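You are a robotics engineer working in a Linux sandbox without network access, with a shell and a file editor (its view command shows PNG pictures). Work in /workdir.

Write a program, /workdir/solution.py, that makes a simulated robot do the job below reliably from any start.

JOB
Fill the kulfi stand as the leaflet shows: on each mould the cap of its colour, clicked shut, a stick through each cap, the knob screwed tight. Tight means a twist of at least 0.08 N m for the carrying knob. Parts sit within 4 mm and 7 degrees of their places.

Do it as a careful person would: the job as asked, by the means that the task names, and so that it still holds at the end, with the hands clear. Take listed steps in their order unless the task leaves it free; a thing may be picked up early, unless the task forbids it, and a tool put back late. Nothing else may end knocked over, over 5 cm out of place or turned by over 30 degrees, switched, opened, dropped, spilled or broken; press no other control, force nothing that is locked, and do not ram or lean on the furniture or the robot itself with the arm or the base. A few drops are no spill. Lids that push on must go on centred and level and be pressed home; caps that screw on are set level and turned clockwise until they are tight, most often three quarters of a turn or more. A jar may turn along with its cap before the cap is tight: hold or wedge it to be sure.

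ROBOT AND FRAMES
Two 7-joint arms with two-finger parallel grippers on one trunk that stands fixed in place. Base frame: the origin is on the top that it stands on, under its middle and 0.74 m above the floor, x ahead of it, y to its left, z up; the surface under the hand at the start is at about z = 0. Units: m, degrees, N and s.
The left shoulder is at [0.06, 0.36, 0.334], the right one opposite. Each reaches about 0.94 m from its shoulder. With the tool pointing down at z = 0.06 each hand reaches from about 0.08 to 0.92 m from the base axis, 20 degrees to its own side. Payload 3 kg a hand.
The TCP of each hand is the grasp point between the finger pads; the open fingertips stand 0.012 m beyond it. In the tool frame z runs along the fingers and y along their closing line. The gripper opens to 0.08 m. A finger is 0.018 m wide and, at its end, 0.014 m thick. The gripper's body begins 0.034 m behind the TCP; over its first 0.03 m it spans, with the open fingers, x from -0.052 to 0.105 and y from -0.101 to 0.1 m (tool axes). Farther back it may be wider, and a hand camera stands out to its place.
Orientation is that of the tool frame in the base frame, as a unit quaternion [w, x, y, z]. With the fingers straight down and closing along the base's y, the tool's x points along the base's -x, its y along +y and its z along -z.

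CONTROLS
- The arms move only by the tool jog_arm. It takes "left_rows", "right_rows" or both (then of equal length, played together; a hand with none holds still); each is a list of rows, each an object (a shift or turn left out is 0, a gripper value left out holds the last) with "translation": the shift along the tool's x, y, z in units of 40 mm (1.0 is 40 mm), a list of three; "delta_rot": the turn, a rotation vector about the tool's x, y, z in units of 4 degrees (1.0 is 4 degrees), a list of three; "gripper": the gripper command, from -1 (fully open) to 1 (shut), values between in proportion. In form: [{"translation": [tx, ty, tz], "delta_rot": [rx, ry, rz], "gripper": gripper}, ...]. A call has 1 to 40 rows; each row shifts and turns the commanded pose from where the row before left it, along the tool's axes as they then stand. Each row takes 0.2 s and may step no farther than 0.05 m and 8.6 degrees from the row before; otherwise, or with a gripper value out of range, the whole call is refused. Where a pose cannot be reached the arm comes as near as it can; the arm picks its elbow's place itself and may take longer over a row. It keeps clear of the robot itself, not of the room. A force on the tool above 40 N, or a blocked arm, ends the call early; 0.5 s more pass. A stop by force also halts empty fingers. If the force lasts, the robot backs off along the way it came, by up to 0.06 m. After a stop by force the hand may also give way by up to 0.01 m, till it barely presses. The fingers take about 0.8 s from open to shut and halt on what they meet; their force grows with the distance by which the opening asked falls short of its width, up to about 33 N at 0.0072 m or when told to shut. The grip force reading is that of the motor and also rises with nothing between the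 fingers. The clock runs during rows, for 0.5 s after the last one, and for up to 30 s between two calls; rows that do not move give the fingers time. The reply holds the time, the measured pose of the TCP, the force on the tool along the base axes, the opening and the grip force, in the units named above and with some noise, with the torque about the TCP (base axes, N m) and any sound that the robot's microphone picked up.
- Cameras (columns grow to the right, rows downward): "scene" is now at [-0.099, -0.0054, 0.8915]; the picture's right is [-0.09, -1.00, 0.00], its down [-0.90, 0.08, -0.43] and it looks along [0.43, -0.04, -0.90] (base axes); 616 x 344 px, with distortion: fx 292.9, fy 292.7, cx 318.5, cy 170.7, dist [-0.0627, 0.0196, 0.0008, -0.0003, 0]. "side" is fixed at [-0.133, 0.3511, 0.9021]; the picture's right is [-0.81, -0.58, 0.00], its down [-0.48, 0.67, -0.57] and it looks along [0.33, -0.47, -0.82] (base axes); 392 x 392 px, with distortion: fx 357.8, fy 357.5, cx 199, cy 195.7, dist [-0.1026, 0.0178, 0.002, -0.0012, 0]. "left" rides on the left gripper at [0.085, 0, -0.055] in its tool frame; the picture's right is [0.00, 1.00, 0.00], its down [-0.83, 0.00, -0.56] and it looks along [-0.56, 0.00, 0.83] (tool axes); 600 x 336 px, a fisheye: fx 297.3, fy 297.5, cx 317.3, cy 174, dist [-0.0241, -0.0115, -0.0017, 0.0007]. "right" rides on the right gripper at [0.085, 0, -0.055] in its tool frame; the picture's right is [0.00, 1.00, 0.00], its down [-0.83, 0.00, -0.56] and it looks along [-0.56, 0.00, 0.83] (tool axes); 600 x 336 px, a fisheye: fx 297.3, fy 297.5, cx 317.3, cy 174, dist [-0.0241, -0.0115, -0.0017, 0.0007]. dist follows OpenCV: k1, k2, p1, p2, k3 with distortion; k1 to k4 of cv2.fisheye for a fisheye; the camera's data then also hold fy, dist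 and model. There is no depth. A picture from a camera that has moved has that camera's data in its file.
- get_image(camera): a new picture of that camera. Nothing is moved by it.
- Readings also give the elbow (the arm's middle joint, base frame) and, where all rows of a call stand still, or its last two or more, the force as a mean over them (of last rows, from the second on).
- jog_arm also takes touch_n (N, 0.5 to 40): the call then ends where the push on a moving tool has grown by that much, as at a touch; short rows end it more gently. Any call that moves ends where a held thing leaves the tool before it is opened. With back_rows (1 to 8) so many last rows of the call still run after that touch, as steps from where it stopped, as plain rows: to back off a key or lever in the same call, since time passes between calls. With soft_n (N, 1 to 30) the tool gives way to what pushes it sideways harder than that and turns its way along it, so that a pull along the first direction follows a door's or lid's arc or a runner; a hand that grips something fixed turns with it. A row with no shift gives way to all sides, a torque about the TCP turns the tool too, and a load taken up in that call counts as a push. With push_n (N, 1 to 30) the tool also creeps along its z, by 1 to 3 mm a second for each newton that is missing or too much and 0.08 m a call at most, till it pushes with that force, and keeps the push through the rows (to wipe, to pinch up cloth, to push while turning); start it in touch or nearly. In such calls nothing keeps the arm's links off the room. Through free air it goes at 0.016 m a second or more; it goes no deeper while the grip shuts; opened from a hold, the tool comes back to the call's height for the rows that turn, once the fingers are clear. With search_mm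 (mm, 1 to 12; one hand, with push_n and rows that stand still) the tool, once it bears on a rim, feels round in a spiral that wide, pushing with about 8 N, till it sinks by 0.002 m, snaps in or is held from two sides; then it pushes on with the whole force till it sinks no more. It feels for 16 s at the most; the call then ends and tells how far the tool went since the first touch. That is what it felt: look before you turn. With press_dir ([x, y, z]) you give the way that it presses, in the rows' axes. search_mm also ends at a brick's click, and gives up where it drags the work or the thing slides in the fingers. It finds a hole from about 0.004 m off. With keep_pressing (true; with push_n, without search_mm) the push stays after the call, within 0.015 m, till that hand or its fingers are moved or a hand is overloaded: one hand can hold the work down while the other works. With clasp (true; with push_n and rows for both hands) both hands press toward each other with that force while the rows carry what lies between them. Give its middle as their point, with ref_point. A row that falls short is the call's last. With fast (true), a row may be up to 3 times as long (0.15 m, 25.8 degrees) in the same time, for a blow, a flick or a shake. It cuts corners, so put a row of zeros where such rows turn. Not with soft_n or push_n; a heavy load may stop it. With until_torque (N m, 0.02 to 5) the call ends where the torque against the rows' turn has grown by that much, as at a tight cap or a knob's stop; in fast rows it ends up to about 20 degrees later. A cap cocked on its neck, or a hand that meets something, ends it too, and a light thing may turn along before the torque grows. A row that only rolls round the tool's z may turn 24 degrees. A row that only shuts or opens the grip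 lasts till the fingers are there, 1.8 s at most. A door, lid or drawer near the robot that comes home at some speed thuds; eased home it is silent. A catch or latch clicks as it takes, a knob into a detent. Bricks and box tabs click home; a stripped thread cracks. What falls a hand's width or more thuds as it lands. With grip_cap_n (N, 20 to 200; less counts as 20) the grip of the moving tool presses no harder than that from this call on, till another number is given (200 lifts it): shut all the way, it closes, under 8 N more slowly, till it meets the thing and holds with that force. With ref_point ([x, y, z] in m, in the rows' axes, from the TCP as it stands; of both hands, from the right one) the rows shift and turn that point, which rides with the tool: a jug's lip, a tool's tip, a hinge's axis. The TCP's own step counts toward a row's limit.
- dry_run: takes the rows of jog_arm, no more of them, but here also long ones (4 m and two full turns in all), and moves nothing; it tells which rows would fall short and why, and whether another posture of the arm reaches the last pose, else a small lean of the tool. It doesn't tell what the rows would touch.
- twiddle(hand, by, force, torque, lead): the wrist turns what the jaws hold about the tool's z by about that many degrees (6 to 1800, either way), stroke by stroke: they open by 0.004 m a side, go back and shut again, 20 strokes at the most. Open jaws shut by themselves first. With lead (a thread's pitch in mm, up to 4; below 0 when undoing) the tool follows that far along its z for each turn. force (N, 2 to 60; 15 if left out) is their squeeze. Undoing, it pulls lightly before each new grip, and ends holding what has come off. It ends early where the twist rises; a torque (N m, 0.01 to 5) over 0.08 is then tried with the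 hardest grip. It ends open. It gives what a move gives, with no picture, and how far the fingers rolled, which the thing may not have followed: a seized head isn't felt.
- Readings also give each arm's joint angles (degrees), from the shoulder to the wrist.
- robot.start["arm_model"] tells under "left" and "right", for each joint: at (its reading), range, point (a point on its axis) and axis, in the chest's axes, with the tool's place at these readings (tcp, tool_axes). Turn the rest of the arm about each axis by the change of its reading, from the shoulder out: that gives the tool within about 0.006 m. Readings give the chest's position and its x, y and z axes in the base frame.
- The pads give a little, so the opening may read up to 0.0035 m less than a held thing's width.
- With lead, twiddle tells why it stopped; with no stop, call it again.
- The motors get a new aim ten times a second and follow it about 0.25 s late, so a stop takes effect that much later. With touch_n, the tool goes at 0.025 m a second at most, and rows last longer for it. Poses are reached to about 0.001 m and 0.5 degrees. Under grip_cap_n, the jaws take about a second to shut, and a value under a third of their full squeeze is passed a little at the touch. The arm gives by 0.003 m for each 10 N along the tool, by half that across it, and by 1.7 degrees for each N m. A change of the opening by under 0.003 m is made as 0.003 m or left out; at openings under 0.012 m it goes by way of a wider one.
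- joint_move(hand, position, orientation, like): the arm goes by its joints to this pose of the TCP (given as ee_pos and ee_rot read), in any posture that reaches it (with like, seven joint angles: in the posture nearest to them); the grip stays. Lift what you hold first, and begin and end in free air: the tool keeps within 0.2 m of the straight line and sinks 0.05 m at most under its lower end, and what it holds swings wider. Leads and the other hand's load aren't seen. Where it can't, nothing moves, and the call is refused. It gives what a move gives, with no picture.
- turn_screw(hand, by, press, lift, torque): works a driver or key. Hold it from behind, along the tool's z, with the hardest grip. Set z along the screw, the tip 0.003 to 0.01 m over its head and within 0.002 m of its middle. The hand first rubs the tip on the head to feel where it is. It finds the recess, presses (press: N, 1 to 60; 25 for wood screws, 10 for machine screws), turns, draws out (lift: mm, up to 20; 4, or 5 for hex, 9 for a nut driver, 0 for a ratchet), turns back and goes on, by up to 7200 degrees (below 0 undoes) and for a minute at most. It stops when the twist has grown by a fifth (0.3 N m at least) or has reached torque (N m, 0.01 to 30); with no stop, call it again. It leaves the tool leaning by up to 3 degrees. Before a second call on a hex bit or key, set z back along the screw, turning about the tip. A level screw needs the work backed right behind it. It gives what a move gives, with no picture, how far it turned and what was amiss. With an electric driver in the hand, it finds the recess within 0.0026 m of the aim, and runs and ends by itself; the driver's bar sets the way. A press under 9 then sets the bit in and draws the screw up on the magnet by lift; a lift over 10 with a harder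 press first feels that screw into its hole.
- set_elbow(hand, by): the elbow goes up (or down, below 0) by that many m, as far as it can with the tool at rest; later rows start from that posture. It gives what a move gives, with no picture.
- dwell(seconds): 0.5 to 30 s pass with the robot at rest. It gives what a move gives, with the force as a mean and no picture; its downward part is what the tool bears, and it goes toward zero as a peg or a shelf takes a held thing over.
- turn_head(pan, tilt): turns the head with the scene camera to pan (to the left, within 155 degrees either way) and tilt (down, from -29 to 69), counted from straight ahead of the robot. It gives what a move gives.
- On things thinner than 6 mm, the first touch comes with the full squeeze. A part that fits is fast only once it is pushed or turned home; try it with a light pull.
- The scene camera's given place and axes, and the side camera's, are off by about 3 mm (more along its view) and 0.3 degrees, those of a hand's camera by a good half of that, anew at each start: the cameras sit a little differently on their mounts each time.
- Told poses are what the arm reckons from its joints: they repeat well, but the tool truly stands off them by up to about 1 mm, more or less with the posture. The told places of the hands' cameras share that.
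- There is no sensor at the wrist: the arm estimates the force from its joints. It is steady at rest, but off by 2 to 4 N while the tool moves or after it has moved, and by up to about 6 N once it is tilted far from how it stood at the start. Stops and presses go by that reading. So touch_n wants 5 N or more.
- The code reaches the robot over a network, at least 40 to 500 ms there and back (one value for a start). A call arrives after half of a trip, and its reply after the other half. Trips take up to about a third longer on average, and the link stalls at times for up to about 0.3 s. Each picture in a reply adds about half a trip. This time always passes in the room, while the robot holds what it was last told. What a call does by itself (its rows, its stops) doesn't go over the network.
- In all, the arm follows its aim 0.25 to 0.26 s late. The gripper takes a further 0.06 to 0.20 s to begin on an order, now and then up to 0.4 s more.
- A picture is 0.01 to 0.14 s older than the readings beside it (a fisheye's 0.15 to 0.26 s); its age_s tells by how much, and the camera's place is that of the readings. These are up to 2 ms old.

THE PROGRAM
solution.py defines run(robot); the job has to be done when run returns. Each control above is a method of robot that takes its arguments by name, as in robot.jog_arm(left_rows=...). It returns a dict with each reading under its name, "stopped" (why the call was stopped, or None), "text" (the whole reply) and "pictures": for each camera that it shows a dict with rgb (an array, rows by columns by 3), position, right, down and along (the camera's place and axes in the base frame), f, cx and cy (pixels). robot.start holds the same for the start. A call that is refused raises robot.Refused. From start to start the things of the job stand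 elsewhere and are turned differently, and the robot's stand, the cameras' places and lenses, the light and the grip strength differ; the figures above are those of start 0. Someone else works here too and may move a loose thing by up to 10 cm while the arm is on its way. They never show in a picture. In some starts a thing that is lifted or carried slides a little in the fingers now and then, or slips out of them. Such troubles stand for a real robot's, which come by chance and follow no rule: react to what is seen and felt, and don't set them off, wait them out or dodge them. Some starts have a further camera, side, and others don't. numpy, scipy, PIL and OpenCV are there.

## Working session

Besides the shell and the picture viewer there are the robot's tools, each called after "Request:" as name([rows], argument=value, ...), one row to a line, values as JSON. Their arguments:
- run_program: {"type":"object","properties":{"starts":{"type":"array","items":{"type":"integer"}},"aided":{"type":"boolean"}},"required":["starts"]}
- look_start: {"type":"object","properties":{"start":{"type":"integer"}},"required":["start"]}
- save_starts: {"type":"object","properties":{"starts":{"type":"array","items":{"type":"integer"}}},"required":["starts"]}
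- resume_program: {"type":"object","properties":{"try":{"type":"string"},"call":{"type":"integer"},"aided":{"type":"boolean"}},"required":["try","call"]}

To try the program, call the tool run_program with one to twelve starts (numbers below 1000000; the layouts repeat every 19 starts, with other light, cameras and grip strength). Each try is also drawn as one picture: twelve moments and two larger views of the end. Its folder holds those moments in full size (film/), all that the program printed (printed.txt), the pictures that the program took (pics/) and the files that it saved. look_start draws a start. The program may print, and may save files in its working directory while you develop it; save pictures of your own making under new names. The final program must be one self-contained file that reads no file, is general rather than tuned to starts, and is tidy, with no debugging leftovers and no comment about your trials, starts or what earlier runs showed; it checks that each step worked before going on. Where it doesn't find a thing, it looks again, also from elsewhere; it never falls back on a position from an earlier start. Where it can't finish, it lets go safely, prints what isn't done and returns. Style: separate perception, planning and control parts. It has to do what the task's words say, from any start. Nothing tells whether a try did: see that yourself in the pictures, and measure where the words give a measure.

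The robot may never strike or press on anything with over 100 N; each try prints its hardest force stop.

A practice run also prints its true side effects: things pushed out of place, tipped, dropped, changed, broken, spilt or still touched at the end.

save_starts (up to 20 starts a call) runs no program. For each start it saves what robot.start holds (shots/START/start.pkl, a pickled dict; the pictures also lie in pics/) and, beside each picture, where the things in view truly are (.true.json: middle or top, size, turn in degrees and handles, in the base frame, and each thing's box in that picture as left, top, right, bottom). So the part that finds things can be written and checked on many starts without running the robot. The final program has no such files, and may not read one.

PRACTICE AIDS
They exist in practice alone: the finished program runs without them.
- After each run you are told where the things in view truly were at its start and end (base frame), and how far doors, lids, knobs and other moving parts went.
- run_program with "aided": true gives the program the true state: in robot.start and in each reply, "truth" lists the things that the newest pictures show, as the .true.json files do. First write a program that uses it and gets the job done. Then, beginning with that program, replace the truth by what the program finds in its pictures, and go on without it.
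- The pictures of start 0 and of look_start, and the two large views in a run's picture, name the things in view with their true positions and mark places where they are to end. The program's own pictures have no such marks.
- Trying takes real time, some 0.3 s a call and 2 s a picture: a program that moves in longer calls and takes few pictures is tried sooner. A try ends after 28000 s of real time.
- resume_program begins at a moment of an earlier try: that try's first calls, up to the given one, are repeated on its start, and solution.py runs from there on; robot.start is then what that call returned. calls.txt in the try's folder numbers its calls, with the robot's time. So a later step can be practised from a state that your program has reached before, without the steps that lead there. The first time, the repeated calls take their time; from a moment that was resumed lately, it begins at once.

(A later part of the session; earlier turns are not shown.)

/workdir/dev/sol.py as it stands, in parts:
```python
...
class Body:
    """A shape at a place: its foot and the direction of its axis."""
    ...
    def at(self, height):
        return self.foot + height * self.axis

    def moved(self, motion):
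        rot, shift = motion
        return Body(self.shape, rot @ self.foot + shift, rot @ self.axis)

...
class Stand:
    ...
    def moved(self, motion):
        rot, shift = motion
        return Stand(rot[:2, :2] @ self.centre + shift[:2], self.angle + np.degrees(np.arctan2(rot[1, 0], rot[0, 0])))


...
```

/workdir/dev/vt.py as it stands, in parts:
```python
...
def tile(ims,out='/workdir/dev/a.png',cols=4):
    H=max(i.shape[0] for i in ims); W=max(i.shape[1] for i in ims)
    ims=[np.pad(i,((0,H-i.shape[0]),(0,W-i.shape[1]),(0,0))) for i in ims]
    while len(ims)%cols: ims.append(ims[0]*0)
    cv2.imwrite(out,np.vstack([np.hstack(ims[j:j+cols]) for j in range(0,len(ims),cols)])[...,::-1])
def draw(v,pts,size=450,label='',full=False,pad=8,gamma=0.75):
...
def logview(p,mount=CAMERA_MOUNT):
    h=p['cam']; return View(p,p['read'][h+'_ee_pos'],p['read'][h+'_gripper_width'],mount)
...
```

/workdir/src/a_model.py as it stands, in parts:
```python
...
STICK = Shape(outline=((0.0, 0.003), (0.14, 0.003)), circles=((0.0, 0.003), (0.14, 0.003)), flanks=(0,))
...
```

```bash
cd /workdir; cat src/e_control.py src/f_job.py
```

```text
# ======================================================================================
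# Control: one hand's moves, grip and pictures
# ======================================================================================

FULL_OPENING = 0.08
GUARD = 7.0  # N: the push at which a careful move ends


class Trouble(Exception):
    """A step did not work out."""


class Hand:
    """Drives one arm and keeps its latest readings."""

    def __init__(self, robot, side, readings):
        self.robot, self.side, self.readings = robot, side, readings
        self.arm = Arm(robot.start["arm_model"][side], np.array(robot.start["chest position"]))
        self.mount = CAMERA_MOUNT
        self.commanded = None  # the TCP and axes that the arm was last told, where they are known
        self.sounds = []

    def call(self, control, **arguments):
        try:
            reply = getattr(self.robot, control)(**arguments)
        except self.robot.Refused as refusal:
            raise Trouble(f"{control} was refused: {refusal}") from refusal
        self.readings.update(reply)
        if reply.get("heard"):
            self.sounds.append(str(reply["heard"]))
        return reply

    def reading(self, name):
        return np.array(self.readings[f"{self.side}_{name}"], float)

    @property
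    def axes(self):
        return Rotation.from_quat(np.roll(self.reading("ee_rot"), -1)).as_matrix()

    @property
    def pose(self):
        return pose_of(self.reading("ee_pos"), self.axes)

    @property
    def posture(self):
        return self.reading("joint angles")

    @property
    def opening(self):
        return float(self.reading("gripper_width"))

    def jog(self, rows, **options):
        return self.call("jog_arm", **{f"{self.side}_rows": rows}, **options)

    def play(self, poses, **options):
        """Jogs through the poses; tells whether something stopped it."""
        position, axes = self.commanded or (self.pose[:3], self.axes)
        rows = []
        for pose, next_axes in zip(poses, tool_axes(poses)):
            turn = Rotation.from_matrix(axes.T @ next_axes).as_rotvec(degrees=True)
            rows.append({"translation": ((pose[:3] - position) @ axes / 0.04).tolist(),
                         "delta_rot": (turn / 4).tolist()})
            position, axes = pose[:3], next_axes
        reply = self.jog(rows, **options)
        self.commanded = None if reply["stopped"] or "out of reach" in reply["text"] else (position, axes)
        return bool(reply["stopped"])

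    def move(self, goal, step=0.035, turn=0.0, **options):
        """Moves to the pose, turning the way that is nearest to turn; tells whether something stopped it."""
        for _ in range(2):
            start, goal = self.pose, np.array(goal, float)
            goal[3] = start[3] + turn + wrap(goal[3] - start[3] - turn)
            span = goal - start
            count = int(max(1.15 * np.linalg.norm(span[:3]) / step, np.linalg.norm(span[3:]) / 7.0)) + 1
            for poses in np.array_split(self.arm.way(start, goal, count), count // 41 + 1):
                if self.play(poses, **options):
                    return True
            miss = np.linalg.norm(self.pose[:3] - goal[:3])
            if miss < 0.002 and abs(wrap(self.pose[3] - goal[3])) < 1.5:
                return False
            self.commanded, turn = None, 0.0
        if miss > 0.004 or abs(wrap(self.pose[3] - goal[3])) > 3:
            raise Trouble(f"the {self.side} hand fell short of its aim")
        return False

    def go(self, goal, **options):
        """A move through free air."""
        if self.move(goal, **options):
            raise Trouble(f"the {self.side} hand was stopped: {self.readings['stopped']}")

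    def rise(self, height):
        if self.pose[2] < height - 0.002:
            self.go(at_height(self.pose, height))

    def feel_down(self, pose, slowly_from=0.008):
        """Sinks to a little below the pose, ending at a touch; tells whether there was one."""
        if self.pose[2] > pose[2] + slowly_from + 0.002 and self.move(lifted(pose, slowly_from), touch_n=GUARD):
            return True
        return self.move(lifted(pose, -0.004), step=0.002, touch_n=GUARD)

    def travel(self, posture, space):
        """Takes the posture, by the joints and high above the work."""
        if np.abs(self.posture - posture).max() < 3:
            return
        if self.pose[2] < TRAVEL_HEIGHT - 0.02:
            self.rise(HOVER_HEIGHT)
            self.go(self.arm.at_ease(at_height(self.pose, TRAVEL_HEIGHT)))
        hops = plan_travel(self.arm, self.posture, posture, space)
        if hops is None:
            raise Trouble(f"no free way for the {self.side} arm")
        _, _, positions, axes = self.arm.frames(np.array(hops))
        self.commanded = None
        for like, position, quaternion in zip(hops, positions, Rotation.from_matrix(axes).as_quat()):
            if self.call("joint_move", hand=self.side, position=position.tolist(),
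                         orientation=np.roll(quaternion, 1).tolist(), like=like.tolist())["stopped"]:
                raise Trouble(f"the {self.side} arm was stopped on its way")
        self.commanded = positions[-1], axes[-1]

    def press(self, force, seconds, **options):
        """Presses straight down with that force."""
        self.jog([{}] * round(seconds / 0.2), push_n=force, press_dir=(-UP @ self.axes).tolist(), **options)
        self.commanded = None

    def screw(self, angle, torque):
        """Turns what lies between the jaws down a fine thread; tells whether it has come tight."""
        reply = self.call("twiddle", hand=self.side, by=angle, force=20, torque=torque, lead=1.0)
        self.commanded = None
        return "torque asked" in (reply["stopped"] or "")

    def grip(self, opening):
        self.jog([{"gripper": float(np.clip(1 - 2 * opening / FULL_OPENING, -1, 1))}])

    def look(self):
        """A picture of the hand's camera, taken at rest."""
        self.call("dwell", seconds=0.5)
        picture = self.call("get_image", camera=self.side)["pictures"][self.side]
        return View(picture, self.reading("ee_pos"), self.opening, self.mount)


# ======================================================================================
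# The job
# ======================================================================================

SURVEY_PLACES = np.array([[0.39, 0.07, 0.35], [0.29, 0.21, 0.35], [0.39, 0.33, 0.35]])  # of the left hand
SURVEY_SHIFTS = np.array([[0.0, 0.0, 0.0], [-0.04, 0.05, -0.03], [0.03, -0.04, 0.03]])
FINGERTIP = 0.012  # how far the fingers reach beyond the TCP
TIGHT = 0.15       # N m
ATTEMPTS = 6


class Job:
    """Takes the parts to the stand one by one, with one hand at a time."""

    def __init__(self, robot):
        readings = dict(robot.start)
        self.hands = {side: Hand(robot, side, readings) for side in HANDS}
        self.arms = {side: hand.arm for side, hand in self.hands.items()}
        for side, other in (HANDS, HANDS[::-1]):
            self.arms[side].neighbours += self.arms[other].capsules(PARKED)
        self.hand = self.hands["right"]
        self.scene = Scene()
        self.surveys = 0
        self.held = None   # the part in the hand, with its body in the tool's axes
        self.way_out = []  # the corners of the way up from a grasp, while the hand is on it
        self.tried = []    # the hands and pitches that the present step was tried with
        self.faults = {}   # by step, why it is not done

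    def space(self, without=None):
        return Space(self.scene.assembly() + self.scene.loose_bodies(without), self.scene.stand, self.scene.trays)

    # ---- looking about

    def get_ready(self):
        for hand in self.hands.values():
            hand.rise(0.34)
            mount, support = find_mount(hand.look())
            if support > 0.4:
                hand.mount = mount
        self.use("left")

    def use(self, side):
        """Parks the other arm."""
        self.hands[HANDS[1 - HANDS.index(side)]].travel(PARKED, self.space())
        self.hand = self.hands[side]

    def survey(self):
        """Looks over the whole table with both hands, each time from other places."""
        places, views = SURVEY_PLACES + SURVEY_SHIFTS[self.surveys % len(SURVEY_SHIFTS)], []
        self.surveys += 1
        for side in sorted(HANDS, key=lambda side: side != self.hand.side):
            self.use(side)
            for place in places[::-1] if views else places:
                posture = plan_view(self.hand.arm, place * [1, 1 if side == "left" else -1, 1], self.space())
                if posture is not None:
                    self.hand.travel(posture, self.space())
                    views.append(self.hand.look())
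        self.scene.take_survey(views)

    # ---- taking, carrying and setting down

    def held_body(self):
        return self.held.body.moved((self.hand.axes, self.hand.pose[:3]))

    def hold(self, part, body, axes, tcp):
        self.held = replace(part, body=body.moved((axes.T, -axes.T @ tcp)))

    def is_gripping(self):
        return self.held is not None and abs(self.hand.opening - self.held.kind.width) < 0.003

    def check_grip(self):
        if not self.is_gripping():
            raise Trouble(f"the {self.held.kind.name} is not between the fingers")

    def plan_for(self, part, aim, body=None):
        def bias(hand, pitch):
            return 0.8 * (hand != self.hand.side) + 0.7 * self.tried.count((hand, pitch))

        return plan_pick(self.arms, self.space(part), part.kind, body or part.body, aim, bias)

    def sight(self, part, pose):
        """Looks at a loose part; gives the grasp pose for where it is now."""
        if not self.scene.track_part(self.hand.look(), part):
            raise Trouble(f"the {part.colour} {part.kind.name} is not where it was")
        return grasp_poses(part.kind, part.body, [pose[3]], pose[4])[0]

    def pick(self, part, plan):
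        """Takes a loose part and lifts it clear of all else."""
        self.tried.append((plan.hand, plan.pose[4]))
        self.use(plan.hand)
        hand, kind = self.hand, part.kind
        hand.travel(plan.posture, self.space())
        hand.grip(kind.opening)
        self.way_out = way_up(plan.pose, plan.sidestep, HOVER_HEIGHT)
        hand.go(self.way_out[-1])
        pose = self.sight(part, plan.pose)
        for corner in way_up(pose, plan.sidestep, HOVER_HEIGHT)[-2:0:-1] + [lifted(pose, CLOSE_OVER)]:
            hand.go(corner)
        hand.go(self.sight(part, pose), touch_n=GUARD)
        self.scene.loose.remove(part)
        self.scene.vacated.append(part)
        hand.grip(0.0)
        self.hold(part, part.body, hand.axes, hand.pose[:3])
        self.held.body.foot[1] = 0.0
        self.check_grip()
        self.leave(carry_height(kind))
        self.check_grip()

    def leave(self, height=HOVER_HEIGHT):
        """Takes the hand up to the height, the way that it came."""
        for corner in self.way_out[:-1]:
            if corner[2] > self.hand.pose[2] - 0.01:
                self.hand.go(corner)
        self.way_out = []
        self.hand.rise(height)

    def carry(self, aims):
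        """Takes the lifted part over the aim that is best to reach; gives that aim."""
        hand, kind, space, options = self.hand, self.held.kind, self.space(), []
        for aim in aims:
            ends, costs = aim.poses(kind, self.held.body, space)
            if len(ends):
                goals, costs = plan_carries(hand.arm, hand.posture[None], hand.pose[None], ends, costs, space)
                options.append((costs[0], goals[0], aim))
        cost, goal, aim = min(options, key=lambda option: option[0], default=(np.inf, None, None))
        if not np.isfinite(cost):
            raise Trouble(f"there is no way to carry the {kind.name}")
        hand.go(at_height(goal, hand.pose[2]), turn=goal[3] - hand.pose[3])
        self.check_grip()
        return aim

    def look_at_held(self):
        """Sees how the part sits between the fingers."""
        view = self.hand.look()
        self.check_grip()
        body = track_held(view, self.held.body.moved((view.tool, view.tcp)))
        if body is None:
            raise Trouble(f"the held {self.held.kind.name} can't be made out")
        self.hold(self.held, body, view.tool, view.tcp)
        return view, body

    def release(self):
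        self.hand.grip(self.held.kind.opening)
        self.held = None

    def set_down(self, places):
        """Stands the lifted part at one of the places."""
        foot = self.carry([aim_at_rest(place) for place in places]).foot
        with suppress(Trouble):
            self.look_at_held()
        self.check_grip()
        rest = pose_for(self.held.body, foot, self.hand.pose[3])
        self.hand.go(lifted(rest, CLOSE_OVER + 0.01))
        self.hand.feel_down(rest)
        self.scene.loose.append(replace(self.held, body=upright(self.held.kind.shape, foot, foot[2])))
        self.release()
        self.leave()

    def shift(self, part, aim):
        """Moves a part that can't go to its aim in one grasp to a place from which it can."""
        for place in sorted(self.scene.free_places(part.kind), key=lambda place: np.linalg.norm(place - aim.foot)):
            plan = self.plan_for(part, aim_at_rest(place))
            if plan and self.plan_for(part, aim, upright(part.kind.shape, place, place[2])):
                self.pick(part, plan)
                self.set_down([place])
                return self.scene.loose[-1]
        raise Trouble(f"there is no way to take the {part.colour} {part.kind.name}")

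    def fetch(self, kind, colour):
        """Brings a part over its home on the stand."""
        parts = self.scene.candidates(kind, colour)
        if self.scene.stand is None or not parts:
            raise Trouble(f"the {kind.name if self.scene.stand else 'stand'} is not to be seen")
        aim = aim_at_home(kind, colour, self.scene)
        for part in parts:
            plan = self.plan_for(part, aim)
            if plan:
                break
        else:
            part = self.shift(part, aim)
            plan = self.plan_for(part, aim)
        if plan is None:
            raise Trouble(f"there is no way to take the {part.colour} {kind.name}")
        self.pick(part, plan)
        self.carry([aim])

    # ---- fitting

    def line_up(self, colour, mouth, receiver=None):
        """Brings the held part's foot close over the mouth (a height) of its home; gives the pose that has it home.

        receiver() gives the body that is to take the part, where that can be seen on its own.
        """
        kind = self.held.kind
        for attempt in range(5):
            view, body = self.look_at_held()
            if not self.scene.track_stand(view, [body]):
                raise Trouble("the stand is not where it was")
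            foot = self.scene.home(kind, colour).foot
            if receiver and attempt:
                found, support = self.scene.locate(view, receiver(), [body])
                if support >= LEAST_SUPPORT:
                    foot[:2] = found.foot[:2]
            home = pose_for(self.held.body, foot, self.hand.pose[3])
            if self.space().hand_gap(home[None], kind.opening)[0] < 0.0:
                raise Trouble(f"the {kind.name} has slid so far that the hand has no room at the stand")
            self.hand.go(lifted(home, mouth + 0.014 - kind.seat))
            if attempt and np.linalg.norm((foot - body.foot)[:2]) < 0.0015:
                break
        return home

    def insert(self, colour, mouth, depth, receiver=None):
        """Lowers the held part onto or into its home, till its foot is at least as low as the depth (a height)."""
        kind = self.held.kind
        for _ in range(3):
            home = self.line_up(colour, mouth, receiver)
            self.hand.feel_down(lifted(home, mouth - kind.seat), 0.008) or self.hand.feel_down(home)
            if self.held_body().foot[2] > depth:
                self.hand.press(8, 2, search_mm=3)
            self.check_grip()
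            if self.held_body().foot[2] <= depth:
                return
            self.hand.rise(home[2] + mouth + 0.014 - kind.seat)
        raise Trouble(f"the {kind.name} did not go into its place")

    def fingertips_onto(self, point, opening):
        """Sets the fingertips on a level top at the point; gives how much higher than that they meet it."""
        top = np.r_[point + FINGERTIP * UP, self.hand.pose[3], 0.0]
        self.hand.go(lifted(top, 0.01))
        self.hand.grip(opening)
        touched = self.hand.feel_down(top)
        return self.hand.pose[2] - top[2] if touched else -np.inf

    def fit_mould(self, colour):
        self.insert(colour, RING.height, MOULDS.seat + 0.003)
        self.release()

    def fit_cap(self, colour):
        self.hand.sounds.clear()
        self.insert(colour, MOULDS.seat + MOULD.height, CAPS.seat + 0.005, lambda: self.scene.home(MOULDS, colour))
        top = np.r_[self.held_body().foot[:2], CAPS.seat + CAPS.rim[0]]
        self.release()
        self.scene.fitted.append((CAPS, colour))
        for force in (30, 30):
            self.fingertips_onto(top, 0.023)
            self.hand.press(force, 2.4)
            if any("snap" in sound for sound in self.hand.sounds):
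                return
        self.faults[CAPS, colour] = "it is on, but did not click"

    def fit_knob(self, colour):
        self.insert(colour, POST.height, POST.height - 0.003, lambda: upright(POST, self.scene.stand.centre))
        head = self.held_body().at(KNOBS.grasp)
        self.release()
        self.scene.fitted.append((KNOBS, colour))
        self.hand.go([*head, self.hand.pose[3], 0.0])
        if not any(self.hand.screw(900, TIGHT) for _ in range(6)):
            self.faults[KNOBS, colour] = "it is on, but did not come tight"
        self.fingertips_onto(np.r_[self.hand.pose[:2], KNOBS.seat + KNOB.height], 0.012)

    def fit_stick(self, colour):
        self.insert(colour, CAPS.seat + CAP.height, STICKS.seat + 0.004, lambda: self.scene.home(CAPS, colour))
        self.release()

    def take_step(self, kind, colour):
        self.fetch(kind, colour)
        {MOULDS: self.fit_mould, CAPS: self.fit_cap, KNOBS: self.fit_knob, STICKS: self.fit_stick}[kind](colour)
        if (kind, colour) not in self.scene.fitted:
            self.scene.fitted.append((kind, colour))
        self.leave()
        view = self.hand.look()
        self.scene.track_stand(view)
        self.scene.locate(view, self.scene.home(kind, colour))

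    # ---- the whole

    def let_go(self):
        """Ends with the hand empty and clear of the work; what it still holds is stood at a free place."""
        if self.is_gripping():
            with suppress(Trouble):
                self.leave(carry_height(self.held.kind))
                self.set_down(self.scene.free_places(self.held.kind))
        if self.held:
            self.release()
        self.leave()

    def see_through(self, kind, colour):
        """Takes a step; after a trouble it looks about anew and tries again."""
        self.tried = []
        for _ in range(ATTEMPTS):
            try:
                self.take_step(kind, colour)
                return
            except Trouble as trouble:
                print(f"{colour} {kind.name}: {trouble}; looking again")
                cause = str(trouble)
            self.let_go()
            self.survey()
            if (kind, colour) in self.scene.fitted:
                break
        self.faults[kind, colour] = cause

    def do(self):
        self.get_ready()
        self.survey()
        for kind, colour in STEPS:
            below = {CAPS: MOULDS, STICKS: CAPS}.get(kind)
            if below and (below, colour) not in self.scene.fitted:
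                self.faults[kind, colour] = f"its {below.name} is missing"
            else:
                self.see_through(kind, colour)
        self.hand.travel(PARKED, self.space())


def run(robot):
    job = Job(robot)
    try:
        job.do()
    except Trouble as trouble:
        print(f"Stopped: {trouble}")
    for kind, colour in STEPS:
        if (kind, colour) in job.faults or (kind, colour) not in job.scene.fitted:
            print(f"Not done: {colour} {kind.name} ({job.faults.get((kind, colour), 'not reached')})")
```

```bash
cd /workdir; cat dev/harness.py dev/tr.sh dev/t3.py dev/t17.py dev/t22.py dev/vt.py; ls runs; ls shots | head -50
```

```text
# ---- development harness ----
import pickle, sys, traceback
np.set_printoptions(precision=4, suppress=True, linewidth=220)
LOG=[]; TAG=['']; TRACE=open('trace.txt','w',buffering=1); NCALL=[0]; TRUTH={}; JOB=[None]
def T_(s): TRACE.write(s+'\n')
_look=Hand.look; _call=Hand.call
def look(self):
    v=_look(self); p=dict(self.readings['pictures'][self.side]); p['cam']=self.side; p['mount']=self.mount
    f=sys._getframe(1); p['tag']=TAG[0]+' '+f.f_code.co_name+'<'+f.f_back.f_code.co_name
    p['read']={k:x for k,x in self.readings.items() if k not in('pictures','arm_model','text')}; LOG.append(p); v.index=len(LOG)-1
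    j=JOB[0]
    if j: 
        import copy
        sc=j.scene; B=lambda b:(b.foot.copy(),b.axis.copy())
        p['scene']=dict(stand=None if sc.stand is None else (sc.stand.centre.copy(),sc.stand.angle),loose=[(q.kind.name,q.colour,*B(q.body)) for q in sc.loose],fitted=[(k.name,c) for k,c in sc.fitted],held=None if not j.held else (j.held.kind.name,j.held.colour,*B(j.held.body)))
    T_(f'   picture {len(LOG)-1} {p["tag"]}')
    for t in self.readings.get('truth',[]):
        if 'stick' in t['name']:
            if t['tilt']>4: T_(f"      truth: stick {t['centre']} tilt {t['tilt']}")
            continue
        o=TRUTH.get(t['name']); TRUTH[t['name']]=t
        if o and (np.abs(np.array(o['centre'])-t['centre']).max()>0.0015 or abs(o['tilt']-t['tilt'])>1): T_(f"      truth: {t['name']} {o['centre']} -> {t['centre']} tilt {t['tilt']} yaw {t['yaw']}")
    return v
def call(self,control,**a):
    try: r=_call(self,control,**a)
    except Trouble as t:
        T_(f'REFUSED {control} {t}'); raise
    NCALL[0]+=1
    if control not in('dwell','get_image') or r.get('heard'):
        extra=[l[:230] for l in r['text'].split('\n') if not l.startswith(('left_','right_','time_s','chest','head','left joints','right joints'))]
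        opt={k:(len(x) if k.endswith('rows') else x) for k,x in a.items() if k not in('hand','position','orientation','like','press_dir')}
        dq=np.abs(self.posture-a['like']).max().round(1) if 'like' in a else ''
        T_(f"{NCALL[0]} t{r.get('time_s')} {self.side[0]} {control[:3]} {' '.join(f'{k[-6:]}={x}' for k,x in opt.items())} {self.pose[:3].round(4)} {self.pose[3:].round(1)} F{self.reading('ft_force')} w{self.opening} q{self.posture.round().astype(int).tolist()} {dq} {extra or ''}".replace(', ',','))
    return r
Hand.look=look; Hand.call=call
_fit=fit_bodies
def fit_bodies(view,bodies,spread,reach,others=(),pivot=None,frame=np.eye(3)):
    m,s=_fit(view,bodies,spread,reach,others,pivot,frame); b=bodies[0].moved(m); f=sys._getframe(1)
    T_(f"      fit {f.f_code.co_name} n{len(bodies)} r{reach} support {s:.2f} foot {b.foot.round(4)} moved {((b.foot-bodies[0].foot)@frame*1000).round(1)} turn {(Rotation.from_matrix(m[0]).as_rotvec(degrees=True)@frame).round(1)}")
    return m,s
_step=Job.take_step
def take_step(self,kind,colour):
    TAG[0]=colour+'-'+kind.name; T_('== '+TAG[0]); return _step(self,kind,colour)
Job.take_step=take_step
_init=Job.__init__
def init(self,robot): _init(self,robot); JOB[0]=self
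Job.__init__=init
_ts=Scene.take_survey
def ts(self,views):
    _ts(self,views); T_(f'   survey: {self.stand} '+' '.join(f'{p.colour}-{p.kind.name}{p.body.foot[:2].round(3)}' for p in self.loose))
Scene.take_survey=ts
_ti=Trouble.__init__
def ti(self,*a): T_('!! '+str(a[0])); Exception.__init__(self,*a)
Trouble.__init__=ti
_play=Hand.play
def play(self,poses,**o):
    known=self.commanded is not None; st=_play(self,poses,**o)
    if not st: ERR.append((known,*(self.pose-poses[-1])))
    return st
ERR=[]; Hand.play=play
import time as _t; T0=_t.time()
def savelog(): pickle.dump(LOG,open('log.pkl','wb')); np.save('err.npy',np.array(ERR)); T_(f'real {_t.time()-T0:.0f} cpu {_t.process_time():.0f}')
_run=run
def run(robot):
    try: _run(robot)
    finally: savelog()
#!/bin/bash
# usage: tr.sh run from-regex to-regex
sed -n "/$2/,/$3/p" /workdir/runs/$1/trace.txt | sed 's/stopped in row [0-9]* ([a-z]* hand): the force on the tool changed.*/TOUCH/; s/ q\[[-0-9,]*\]//; s/jog t_rows=/j/; s/  */ /g' | cut -c1-${4:-200}
from vt import *
from tab2 import things
names=dict(mango=0,pista=1,rose=2,malai=3,jamun=4)
def truth_scene(s):
    T,st=things(s); sc=Scene(); sc.stand=Stand(np.array(T['kulfi']['centre'][:2]),(T['kulfi']['yaw']-90-144)%72+144.)
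    for n,k in names.items(): sc.loose.append(Part(MOULDS,COLOURS[k],upright(MOULD,T[n]['centre'],T[n]['foot_top_z'][0])))
    for n in COLOURS: sc.loose.append(Part(CAPS,n,upright(CAP,T[n]['centre'],0.004)))
    y,p=np.array(T['yellow']['centre']),np.array(T['pink']['centre']); sc.loose.append(Part(KNOBS,'black',upright(KNOB,y+0.1035*unit(y-p),0.004)))
    for x in st: sc.loose.append(Part(STICKS,'bamboo',upright(STICK,x,0.004)))
    return sc
def arms_of(s):
    S=pickle.load(open(f'shots/{s}/start.pkl','rb'))
    arms={h:Arm(S['arm_model'][h],np.array(S['chest position'])) for h in HANDS}
    for h,o in(('left','right'),('right','left')): arms[h].neighbours+=arms[o].capsules(PARKED)
    return arms
if __name__=='__main__':
  for s in map(int,sys.argv[1:]):
    sc=truth_scene(s); arms=arms_of(s)
    use='right'; out=[]; t=time.time()
    for kind,c in STEPS:
        part=sc.candidates(kind,c)[0]; sp=Space(sc.assembly()+sc.loose_bodies(part),sc.stand)
        pl=plan_pick(arms,sp,kind,part.body,aim_at_home(kind,c,sc),lambda h,p:0.8*(h!=use))
        if pl is None: out.append('NONE')
        else:
            use=pl.hand; ok=plan_travel(arms[use],PARKED,pl.posture,sp) is not None
            out.append('%s%s:%.1f%s'%(use[0],'%+d'%pl.pose[4] if pl.pose[4] else '',pl.cost,'s'*int(pl.sidestep.any())+('' if ok else '!T')))
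        sc.loose.remove(part); sc.fitted.append((kind,c))
    print(s,' '.join(out[:5]),'|',' '.join(out[5:10]),'|',out[10],'|',' '.join(out[11:]),'%.0fs'%(time.time()-t),flush=True)
from vt import *
from t3 import truth_scene, arms_of
from t13 import detail
B=lambda h,p:0
for a in sys.argv[1:]:
    s,n=map(int,a.split(',')); sc=truth_scene(s); arms=arms_of(s)
    for kind,c in STEPS[:n]:
        p=sc.candidates(kind,c)[0]; sc.loose.remove(p); sc.vacated.append(p.body.foot); sc.fitted.append((kind,c))
    kind,c=STEPS[n]; part=sc.candidates(kind,c)[0]; sp=Space(sc.assembly()+sc.loose_bodies(part),sc.stand); aim=aim_at_home(kind,c,sc)
    F=lambda pl:'NONE' if pl is None else '%s%+d y%d:%.1f'%(pl.hand[0],pl.pose[4],pl.pose[3],pl.cost)+'s'*int(pl.sidestep.any())
    pl=plan_pick(arms,sp,kind,part.body,aim,B); print(s,c,kind.name,part.body.foot[:2].round(3),F(pl),'' if pl is None else (pl.posture.round().astype(int).tolist(),detail(arms[pl.hand],pl.posture,sp)))
    out=[]
    for v in sorted(sc.vacated,key=lambda v:np.linalg.norm(v-aim.foot))[:4]:
        out.append(f'{v[:2].round(2)} {F(plan_pick(arms,sp,kind,part.body,aim_at_rest(v),B))} > {F(plan_pick(arms,sp,kind,upright(kind.shape,v,v[2]),aim,B))}')
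    print('    '+' | '.join(out),flush=True)
from vt import *
for run in sys.argv[1:]:
    L=pickle.load(open(f'runs/{run}/log.pkl','rb')); first=None
    for i,p in enumerate(L):
        h=p.get('scene',{}).get('held')
        if not h or h[0]!='stick': first=None; continue
        if first is None: first=h
        v=logview(p,p['mount']); b=Body(STICK,first[2],first[3]).moved((v.tool,v.tcp))
        _f=sol.fit_bodies; S=[]
        def f(*a,**k): r=_f(*a,**k); S.append(round(r[1],2)); return r
        sol.fit_bodies=f; r=track_held(v,b); sol.fit_bodies=_f
        tr=[t for t in p['read'].get('truth',[]) if 'stick' in t['name'] and t['centre'][2]>0.12]
        if r is None: print(i,'None',S); continue
        print(i,p['tag'][:6],'z%.3f'%b.foot[2],[float(x) for x in S],'foot in tool',((r.foot-v.tcp)@v.tool*1000).round(1),'centre err',[(((r.at(0.07)-t['centre'])@v.tool*1000).round(1),t['tilt']) for t in tr],'tilt %.1f'%np.degrees(np.arccos(r.axis[2])))
import sys,pickle,glob,json,time
import numpy as np
np.set_printoptions(precision=4,suppress=True,linewidth=200)
src=''.join(open(f).read() for f in sorted(glob.glob('/workdir/src/[a-z]_*.py')))
open('/workdir/dev/sol.py','w').write(src)
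sys.path.insert(0,'/workdir/dev')
from sol import *
import sol
def tile(ims,out='/workdir/dev/a.png',cols=4):
    H=max(i.shape[0] for i in ims); W=max(i.shape[1] for i in ims)
    ims=[np.pad(i,((0,H-i.shape[0]),(0,W-i.shape[1]),(0,0))) for i in ims]
    while len(ims)%cols: ims.append(ims[0]*0)
    cv2.imwrite(out,np.vstack([np.hstack(ims[j:j+cols]) for j in range(0,len(ims),cols)])[...,::-1])
def draw(v,pts,size=450,label='',full=False,pad=8,gamma=0.75):
    if not isinstance(pts,list): pts=[pts]
    uv=[v.project(p) for p in pts if len(p)]; H,W=v.rgb.shape[:2]
    if full or not uv: lo,hi=np.array([0,0]),np.array([W,H])
    else:
        a=np.vstack(uv); lo=np.clip(a.min(0)-pad,0,[W-8,H-8]).astype(int); hi=np.clip(a.max(0)+pad,lo+8,[W,H]).astype(int)
    z=size/max(hi-lo); im=(255*(v.rgb[lo[1]:hi[1],lo[0]:hi[0]]/255)**gamma).astype(np.uint8); im=cv2.resize(im,None,fx=z,fy=z,interpolation=cv2.INTER_CUBIC)
    for u,c in zip(uv,[(255,0,0),(0,255,255),(255,0,255),(0,255,0),(255,128,0)]*20):
        for q in (u-lo+0.5)*z-0.5: cv2.circle(im,(int(round(q[0])),int(round(q[1]))),1,c,-1)
    im=np.ascontiguousarray(im[::-1,::-1]); cv2.putText(im,label,(3,14),0,0.45,(255,255,0),1); return im
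def logview(p,mount=CAMERA_MOUNT):
    h=p['cam']; return View(p,p['read'][h+'_ee_pos'],p['read'][h+'_gripper_width'],mount)
def startview(S,h,mount=CAMERA_MOUNT): return View(S['pictures'][h],S[h+'_ee_pos'],0.08,mount)
002_start7
003_start0
004_start0
005_start0
006_start0
007_start0
008_start0
009_start0
011_start0
011_start1
011_start10
011_start13
011_start14
011_start18
011_start2
011_start3
011_start4
011_start5
011_start6
011_start7
012_start0
013_start1
014_start1
015_start3
015_start5
015_start9
016_start0
017_start0
018_start0
019_start18
020_start13
020_start4
0
1
10
11
12
13
14
15
16
17
18
19
2
20
21
22
23
24
25
26
27
28
29
3
30
31
32
33
34
35
36
37
4
5
6
7
8
9
```

View /workdir/start0/pics/000_scene.png

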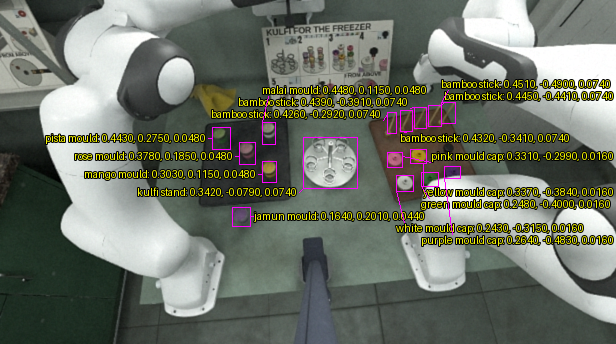

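```bash
cd /workdir; ls runs/020_start13 runs/020_start13/film; dev/tr.sh 020_start13 "== yellow-stick" "== green-stick" 220; dev/tr.sh 020_start13 "== black-knob" "== yellow-stick" 260
```

```text
runs/020_start13:
calls.txt
err.npy
film
film.png
log.pkl
pics
printed.txt
solution.py
trace.txt

runs/020_start13/film:
00_0s.png
01_34s.png
02_84s.png
03_120s.png
04_174s.png
05_277s.png
06_384s.png
07_593s.png
08_695s.png
09_883s.png
10_1095s.png
11_1219s.png
== yellow-stick
465 t933.5 l j3 [0.404 0.0619 0.3102] [-124.6 0.3] F[ 1.2 0.3 -0.4] w0.0124 
466 t936.4 l joi [ 0.4579 -0.1387 0.3106] [-59.8 0. ] F[ 0.9 0. -0.7] w0.0124 2.5 
467 t937.8 l j1 [ 0.458 -0.1384 0.3106] [-59.8 -0.1] F[ 0.9 -0.1 -0.6] w0.0284 
468 t939.1 l j3 [ 0.4582 -0.1384 0.2205] [-59.9 -0.1] F[1.7 0.5 0.6] w0.0284 
 picture 87 yellow-stick sight<pick
 fit track_part n2 r10 support 0.58 foot [ 0.4586 -0.1371 0.004 ] moved [0.6 0.9 0. ] turn [0. 0. 0.]
471 t942.3 l j2 [ 0.4587 -0.137 0.1779] [-59.9 0. ] F[ 0.4 1. -1. ] w0.0284 
 picture 88 yellow-stick sight<pick
 fit track_part n2 r10 support 0.51 foot [ 0.4589 -0.1369 0.004 ] moved [0.2 0.2 0. ] turn [0. 0. 0.]
474 t946.4 l j2 ouch_n=7.0 [ 0.4588 -0.1363 0.1384] [-59.8 -0.1] F[0.6 0.2 0.2] w0.0284 
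475 t947.8 l j1 [ 0.4587 -0.1364 0.1386] [-59.8 -0.1] F[0.6 0.3 0.4] w0.0054 
476 t949.8 l j6 [ 0.4586 -0.1365 0.3198] [-59.8 0. ] F[ 1.5 -0.5 -0.9] w0.0051 
477 t953.1 l j12 [0.3432 0.0438 0.32 ] [18.1 -0.2] F[ 0.7 -0.6 -0.1] w0.0051 
 picture 89 yellow-stick look_at_held<line_up
 fit track_held n1 r8 support 0.69 foot [0.3457 0.0429 0.1851] moved [-1.2 -0.5 0.3] turn [ 0.2 -0.5 0. ]
 fit track_held n1 r30 support 0.70 foot [0.3457 0.0429 0.1854] moved [-1.2 -0.5 -0. ] turn [ 0.2 -0.7 0. ]
 fit track_stand n23 r10 support 0.45 foot [0.4044 0.0613 0. ] moved [-0.2 -1.5 0. ] turn [0. 0. 0.1]
480 t956.6 l j2 [0.3433 0.0422 0.2622] [17.9 0.5] F[0.1 0.3 1.2] w0.0051 
 picture 90 yellow-stick look_at_held<line_up
 fit track_held n1 r8 support 0.74 foot [0.3456 0.0422 0.1274] moved [-1.7 -0.1 0.2] turn [ 0. -0.5 0. ]
 fit track_held n1 r30 support 0.75 foot [0.3459 0.0423 0.127 ] moved [-2. -0.1 0.7] turn [ 0. -0.4 0. ]
 fit track_stand n23 r10 support 0.42 foot [0.4047 0.0615 0. ] moved [0.3 0.3 0. ] turn [ 0. 0. -0.]
 fit locate n1 r6 support 0.58 foot [0.3439 0.042 0.09 ] moved [0.1 0.2 0. ] turn [0. 0. 0.]
483 t960.2 l j1 [0.3433 0.0422 0.2627] [17.9 0.9] F[0.3 0.6 0.1] w0.0051 
 picture 91 yellow-stick look_at_held<line_up
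 fit track_held n1 r8 support 0.63 foot [0.3446 0.0421 0.1273] moved [-0.2 -0. 0.1] turn [-0. -0. -0.]
 fit track_held n1 r30 support 0.62 foot [0.3433 0.0417 0.1268] moved [ 1.1 -0. 0.7] turn [-0. 0.9 0. ]
 fit track_stand n23 r10 support 0.42 foot [0.4045 0.0614 0. ] moved [-0.2 -0.1 0. ] turn [ 0. 0. -0.1]
 fit locate n1 r6 support 0.58 foot [0.3437 0.042 0.09 ] moved [0.2 0.2 0. ] turn [0. 0. 0.]
486 t963.6 l j1 [0.3422 0.0419 0.2625] [17.9 0.9] F[0.5 1.1 0.1] w0.0051 
487 t964.7 l j1 ouch_n=7.0 [0.3422 0.042 0.2564] [17.9 0.9] F[ 1.1 1. -1.6] w0.0051 
488 t966.9 l j7 ouch_n=7.0 [0.3425 0.042 0.2456] [17.9 0.9] F[ 0.9 -0.7 0.7] w0.0051 
489 t971.1 l j3 ouch_n=7.0 [0.3426 0.0417 0.1601] [17.9 0.9] F[ 1.3 0.5 -0.6] w0.0051 
490 t973.9 l j8 ouch_n=7.0 [0.3428 0.0417 0.1507] [17.9 0.9] F[ 1.8 -0.7 -0.2] w0.0051 ["TOUCH
491 t975.3 l j1 [0.3428 0.0416 0.1506] [17.9 0.9] F[ 1.7 -0.7 -0.3] w0.0281 
492 t976.6 l j3 [0.3422 0.0429 0.2202] [17.9 0.9] F[ 1.4 -0.3 -1.8] w0.0281 
 picture 92 yellow-stick take_step<take_step
 fit track_stand n24 r10 support 0.42 foot [0.4045 0.0617 0. ] moved [0. 0.3 0. ] turn [0. 0. 0.1]
 fit locate n1 r6 support 0.69 foot [0.3434 0.0419 0.016 ] moved [-0.2 -0.1 0. ] turn [0. 0. 0.]
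== green-stick
== black-knob
431 t728.8 l j3 [0.3683 0.1131 0.3097] [-54.1 0.1] F[ 0.1 -0.3 -0.4] w0.0224 
432 t731.9 l joi [ 0.3614 -0.2396 0.3105] [ 0. -0.1] F[ 0.8 0.2 -0.5] w0.0224 1.5 
433 t733.3 l j1 [ 0.3614 -0.2395 0.3106] [-0. -0.1] F[ 0.9 0.3 -0.4] w0.0535 
434 t735.2 l j5 [ 0.3637 -0.3261 0.221 ] [ 0. -0.1] F[ 0.7 0.8 -0.6] w0.0535 
 picture 82 black-knob sight<pick
 fit track_part n1 r10 support 0.53 foot [ 0.3637 -0.3261 0.004 ] moved [-0.3 -0.1 0. ] turn [0. 0. 0.]
437 t738.8 l j5 [ 0.3638 -0.3263 0.0693] [-0. -0.1] F[-0.7 0.5 -1.1] w0.0535 
 picture 83 black-knob sight<pick
 fit track_part n1 r10 support 0.41 foot [ 0.3643 -0.3252 0.004 ] moved [0.6 0.9 0. ] turn [0. 0. 0.]
440 t743.0 l j2 ouch_n=7.0 [ 0.3644 -0.3252 0.0288] [-0. 0.] F[ 0.7 -0.3 -0.3] w0.0535 
441 t744.8 l j1 [ 0.3643 -0.3252 0.0289] [-0. 0.] F[ 0.8 -0.3 0. ] w0.0321 
442 t746.9 l j6 [ 0.3646 -0.3245 0.2095] [-0. 0.] F[ 0.8 0.3 -1.3] w0.0321 
443 t750.3 l j13 [0.4041 0.0626 0.2094] [-0. -0.1] F[ 0.8 -0.2 -1.3] w0.0321 
 picture 84 black-knob look_at_held<line_up
 fit track_held n1 r8 support 0.56 foot [0.4026 0.062 0.1858] moved [ 1.5 -0.1 -1.4] turn [0.1 1.8 0. ]
 fit track_held n1 r30 support 0.58 foot [0.4023 0.062 0.1859] moved [ 1.8 -0.1 -1.5] turn [0.1 2.1 0. ]
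 fit track_stand n22 r10 support 0.42 foot [0.4042 0.0617 0. ] moved [-0.2 -0.7 0. ] turn [0. 0. 0.2]
446 t753.8 l j1 [0.4052 0.0623 0.1844] [-0.1 -1.7] F[ 0.5 0. -0.7] w0.0321 
 picture 85 black-knob look_at_held<line_up
 fit track_held n1 r8 support 0.57 foot [0.4039 0.0623 0.1614] moved [ 0.4 0.1 -0.3] turn [ 0.1 0.3 -0. ]
 fit track_held n1 r30 support 0.57 foot [0.4039 0.0623 0.1614] moved [ 0.5 0.1 -0.3] turn [ 0.1 0.3 -0. ]
 fit track_stand n22 r10 support 0.40 foot [0.4044 0.0619 0. ] moved [0.1 0.2 0. ] turn [ 0. 0. -0.1]
 fit locate n1 r6 support 0.39 foot [0.404 0.0619 0. ] moved [-0.4 0.1 0. ] turn [0. 0. 0.]
449 t757.4 l j1 [0.4051 0.0622 0.1847] [-0.1 -2.2] F[ 0.6 -0.1 -1. ] w0.0321 
450 t758.4 l j1 ouch_n=7.0 [0.4051 0.0622 0.1782] [-0.1 -2.1] F[ 1.1 -0.2 -1. ] w0.0321 
451 t760.4 l j7 ouch_n=7.0 [0.4054 0.0618 0.1709] [-0.1 -2.1] F[ 0.3 0. -0.2] w0.0321 ["TOUCH
452 t763.6 l j10 push_n=8 rch_mm=3 [0.4044 0.0623 0.1655] [-0.1 -1.9] F[ 1.1 -0.4 0. ] w0.0321 ['the left tool went since the first touch: [-0.0008,0.0003,-0.0051]','stopped in row 10 (left hand): it sank and bears again,or is held from two sides; the commande
453 t764.8 l j1 [0.4044 0.0623 0.1655] [-0.1 -1.9] F[ 0.9 -0.2 -0.5] w0.0543 
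454 t765.8 l j1 [0.4033 0.0619 0.1669] [-0.1 0.1] F[ 1.7 -0.1 -0.8] w0.0543 
455 t820.2 l twi by=900 force=20 torque=0.15 lead=1.0 [0.4046 0.0621 0.1644] [179.4 -0.1] F[ 0.9 -0.1 -0.5] w0.0505 ['fingers rolled: 900.0','strokes: 6']
456 t883.4 l twi by=900 force=20 torque=0.15 lead=1.0 [0.4049 0.0623 0.1609] [179.3 0.2] F[ 1.1 0.1 -0.6] w0.0505 ['fingers rolled: 900.0','strokes: 6']
457 t921.4 l twi by=900 force=20 torque=0.15 lead=1.0 [0.4047 0.0621 0.1593] [-124.5 0.9] F[0.9 0.3 0. ] w0.0502 ['fingers rolled: 336.0','strokes: 4','stopped: the twist at the wrist rose to the torque asked for']
458 t922.4 l j1 [0.4045 0.0619 0.1874] [-124.5 0.3] F[ 2.4 1.2 -2.1] w0.0502 
459 t923.8 l j1 [0.4046 0.0617 0.1871] [-124.5 0.3] F[ 2.3 1.2 -1.9] w0.0124 
460 t924.8 l j1 ouch_n=7.0 [0.4045 0.0616 0.1849] [-124.5 0.1] F[ 1.6 0.8 -1.8] w0.0124 
461 t926.8 l j7 ouch_n=7.0 [0.4047 0.0616 0.1798] [-124.5 0.1] F[ 2.3 -0.3 -0.2] w0.0124 ["TOUCH
462 t928.0 l j2 [0.4042 0.062 0.2203] [-124.6 0.2] F[ 0.7 -0.8 -1.9] w0.0124 
 picture 86 black-knob take_step<take_step
 fit track_stand n23 r10 support 0.40 foot [0.4046 0.0628 0. ] moved [0.2 0.9 0. ] turn [ 0. 0. -0.]
 fit locate n1 r6 support 0.45 foot [0.4048 0.0626 0.135 ] moved [ 0.2 -0.1 0. ] turn [0. 0. 0.]
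== yellow-stick
```

```bash
cd /workdir; cat > dev/t23.py <<'E'
from vt import *
ims=[]
for run in sys.argv[1:]:
    L=pickle.load(open(f'runs/{run}/log.pkl','rb')); first=None;n=0
    for i,p in enumerate(L):
        h=p.get('scene',{}).get('held')
        if not h or h[0]!='stick': first=None; continue
        if first is None: first=h
        else: continue
        v=logview(p,p['mount']); b=Body(STICK,first[2],first[3]).moved((v.tool,v.tcp))
        top=b.at(0.14); a=np.radians(np.r_[-50:51:12,130:231:12])[:,None]
        pts=top+0.003*(np.cos(a)*v.tool[:,0]+np.sin(a)*v.tool[:,1])
        ims.append(draw(v,[pts],300,f'{run} {i}',pad=40))
tile(ims,cols=5)
E
python3 dev/t23.py 020_start4 020_start13
```

```text
(no output)
```

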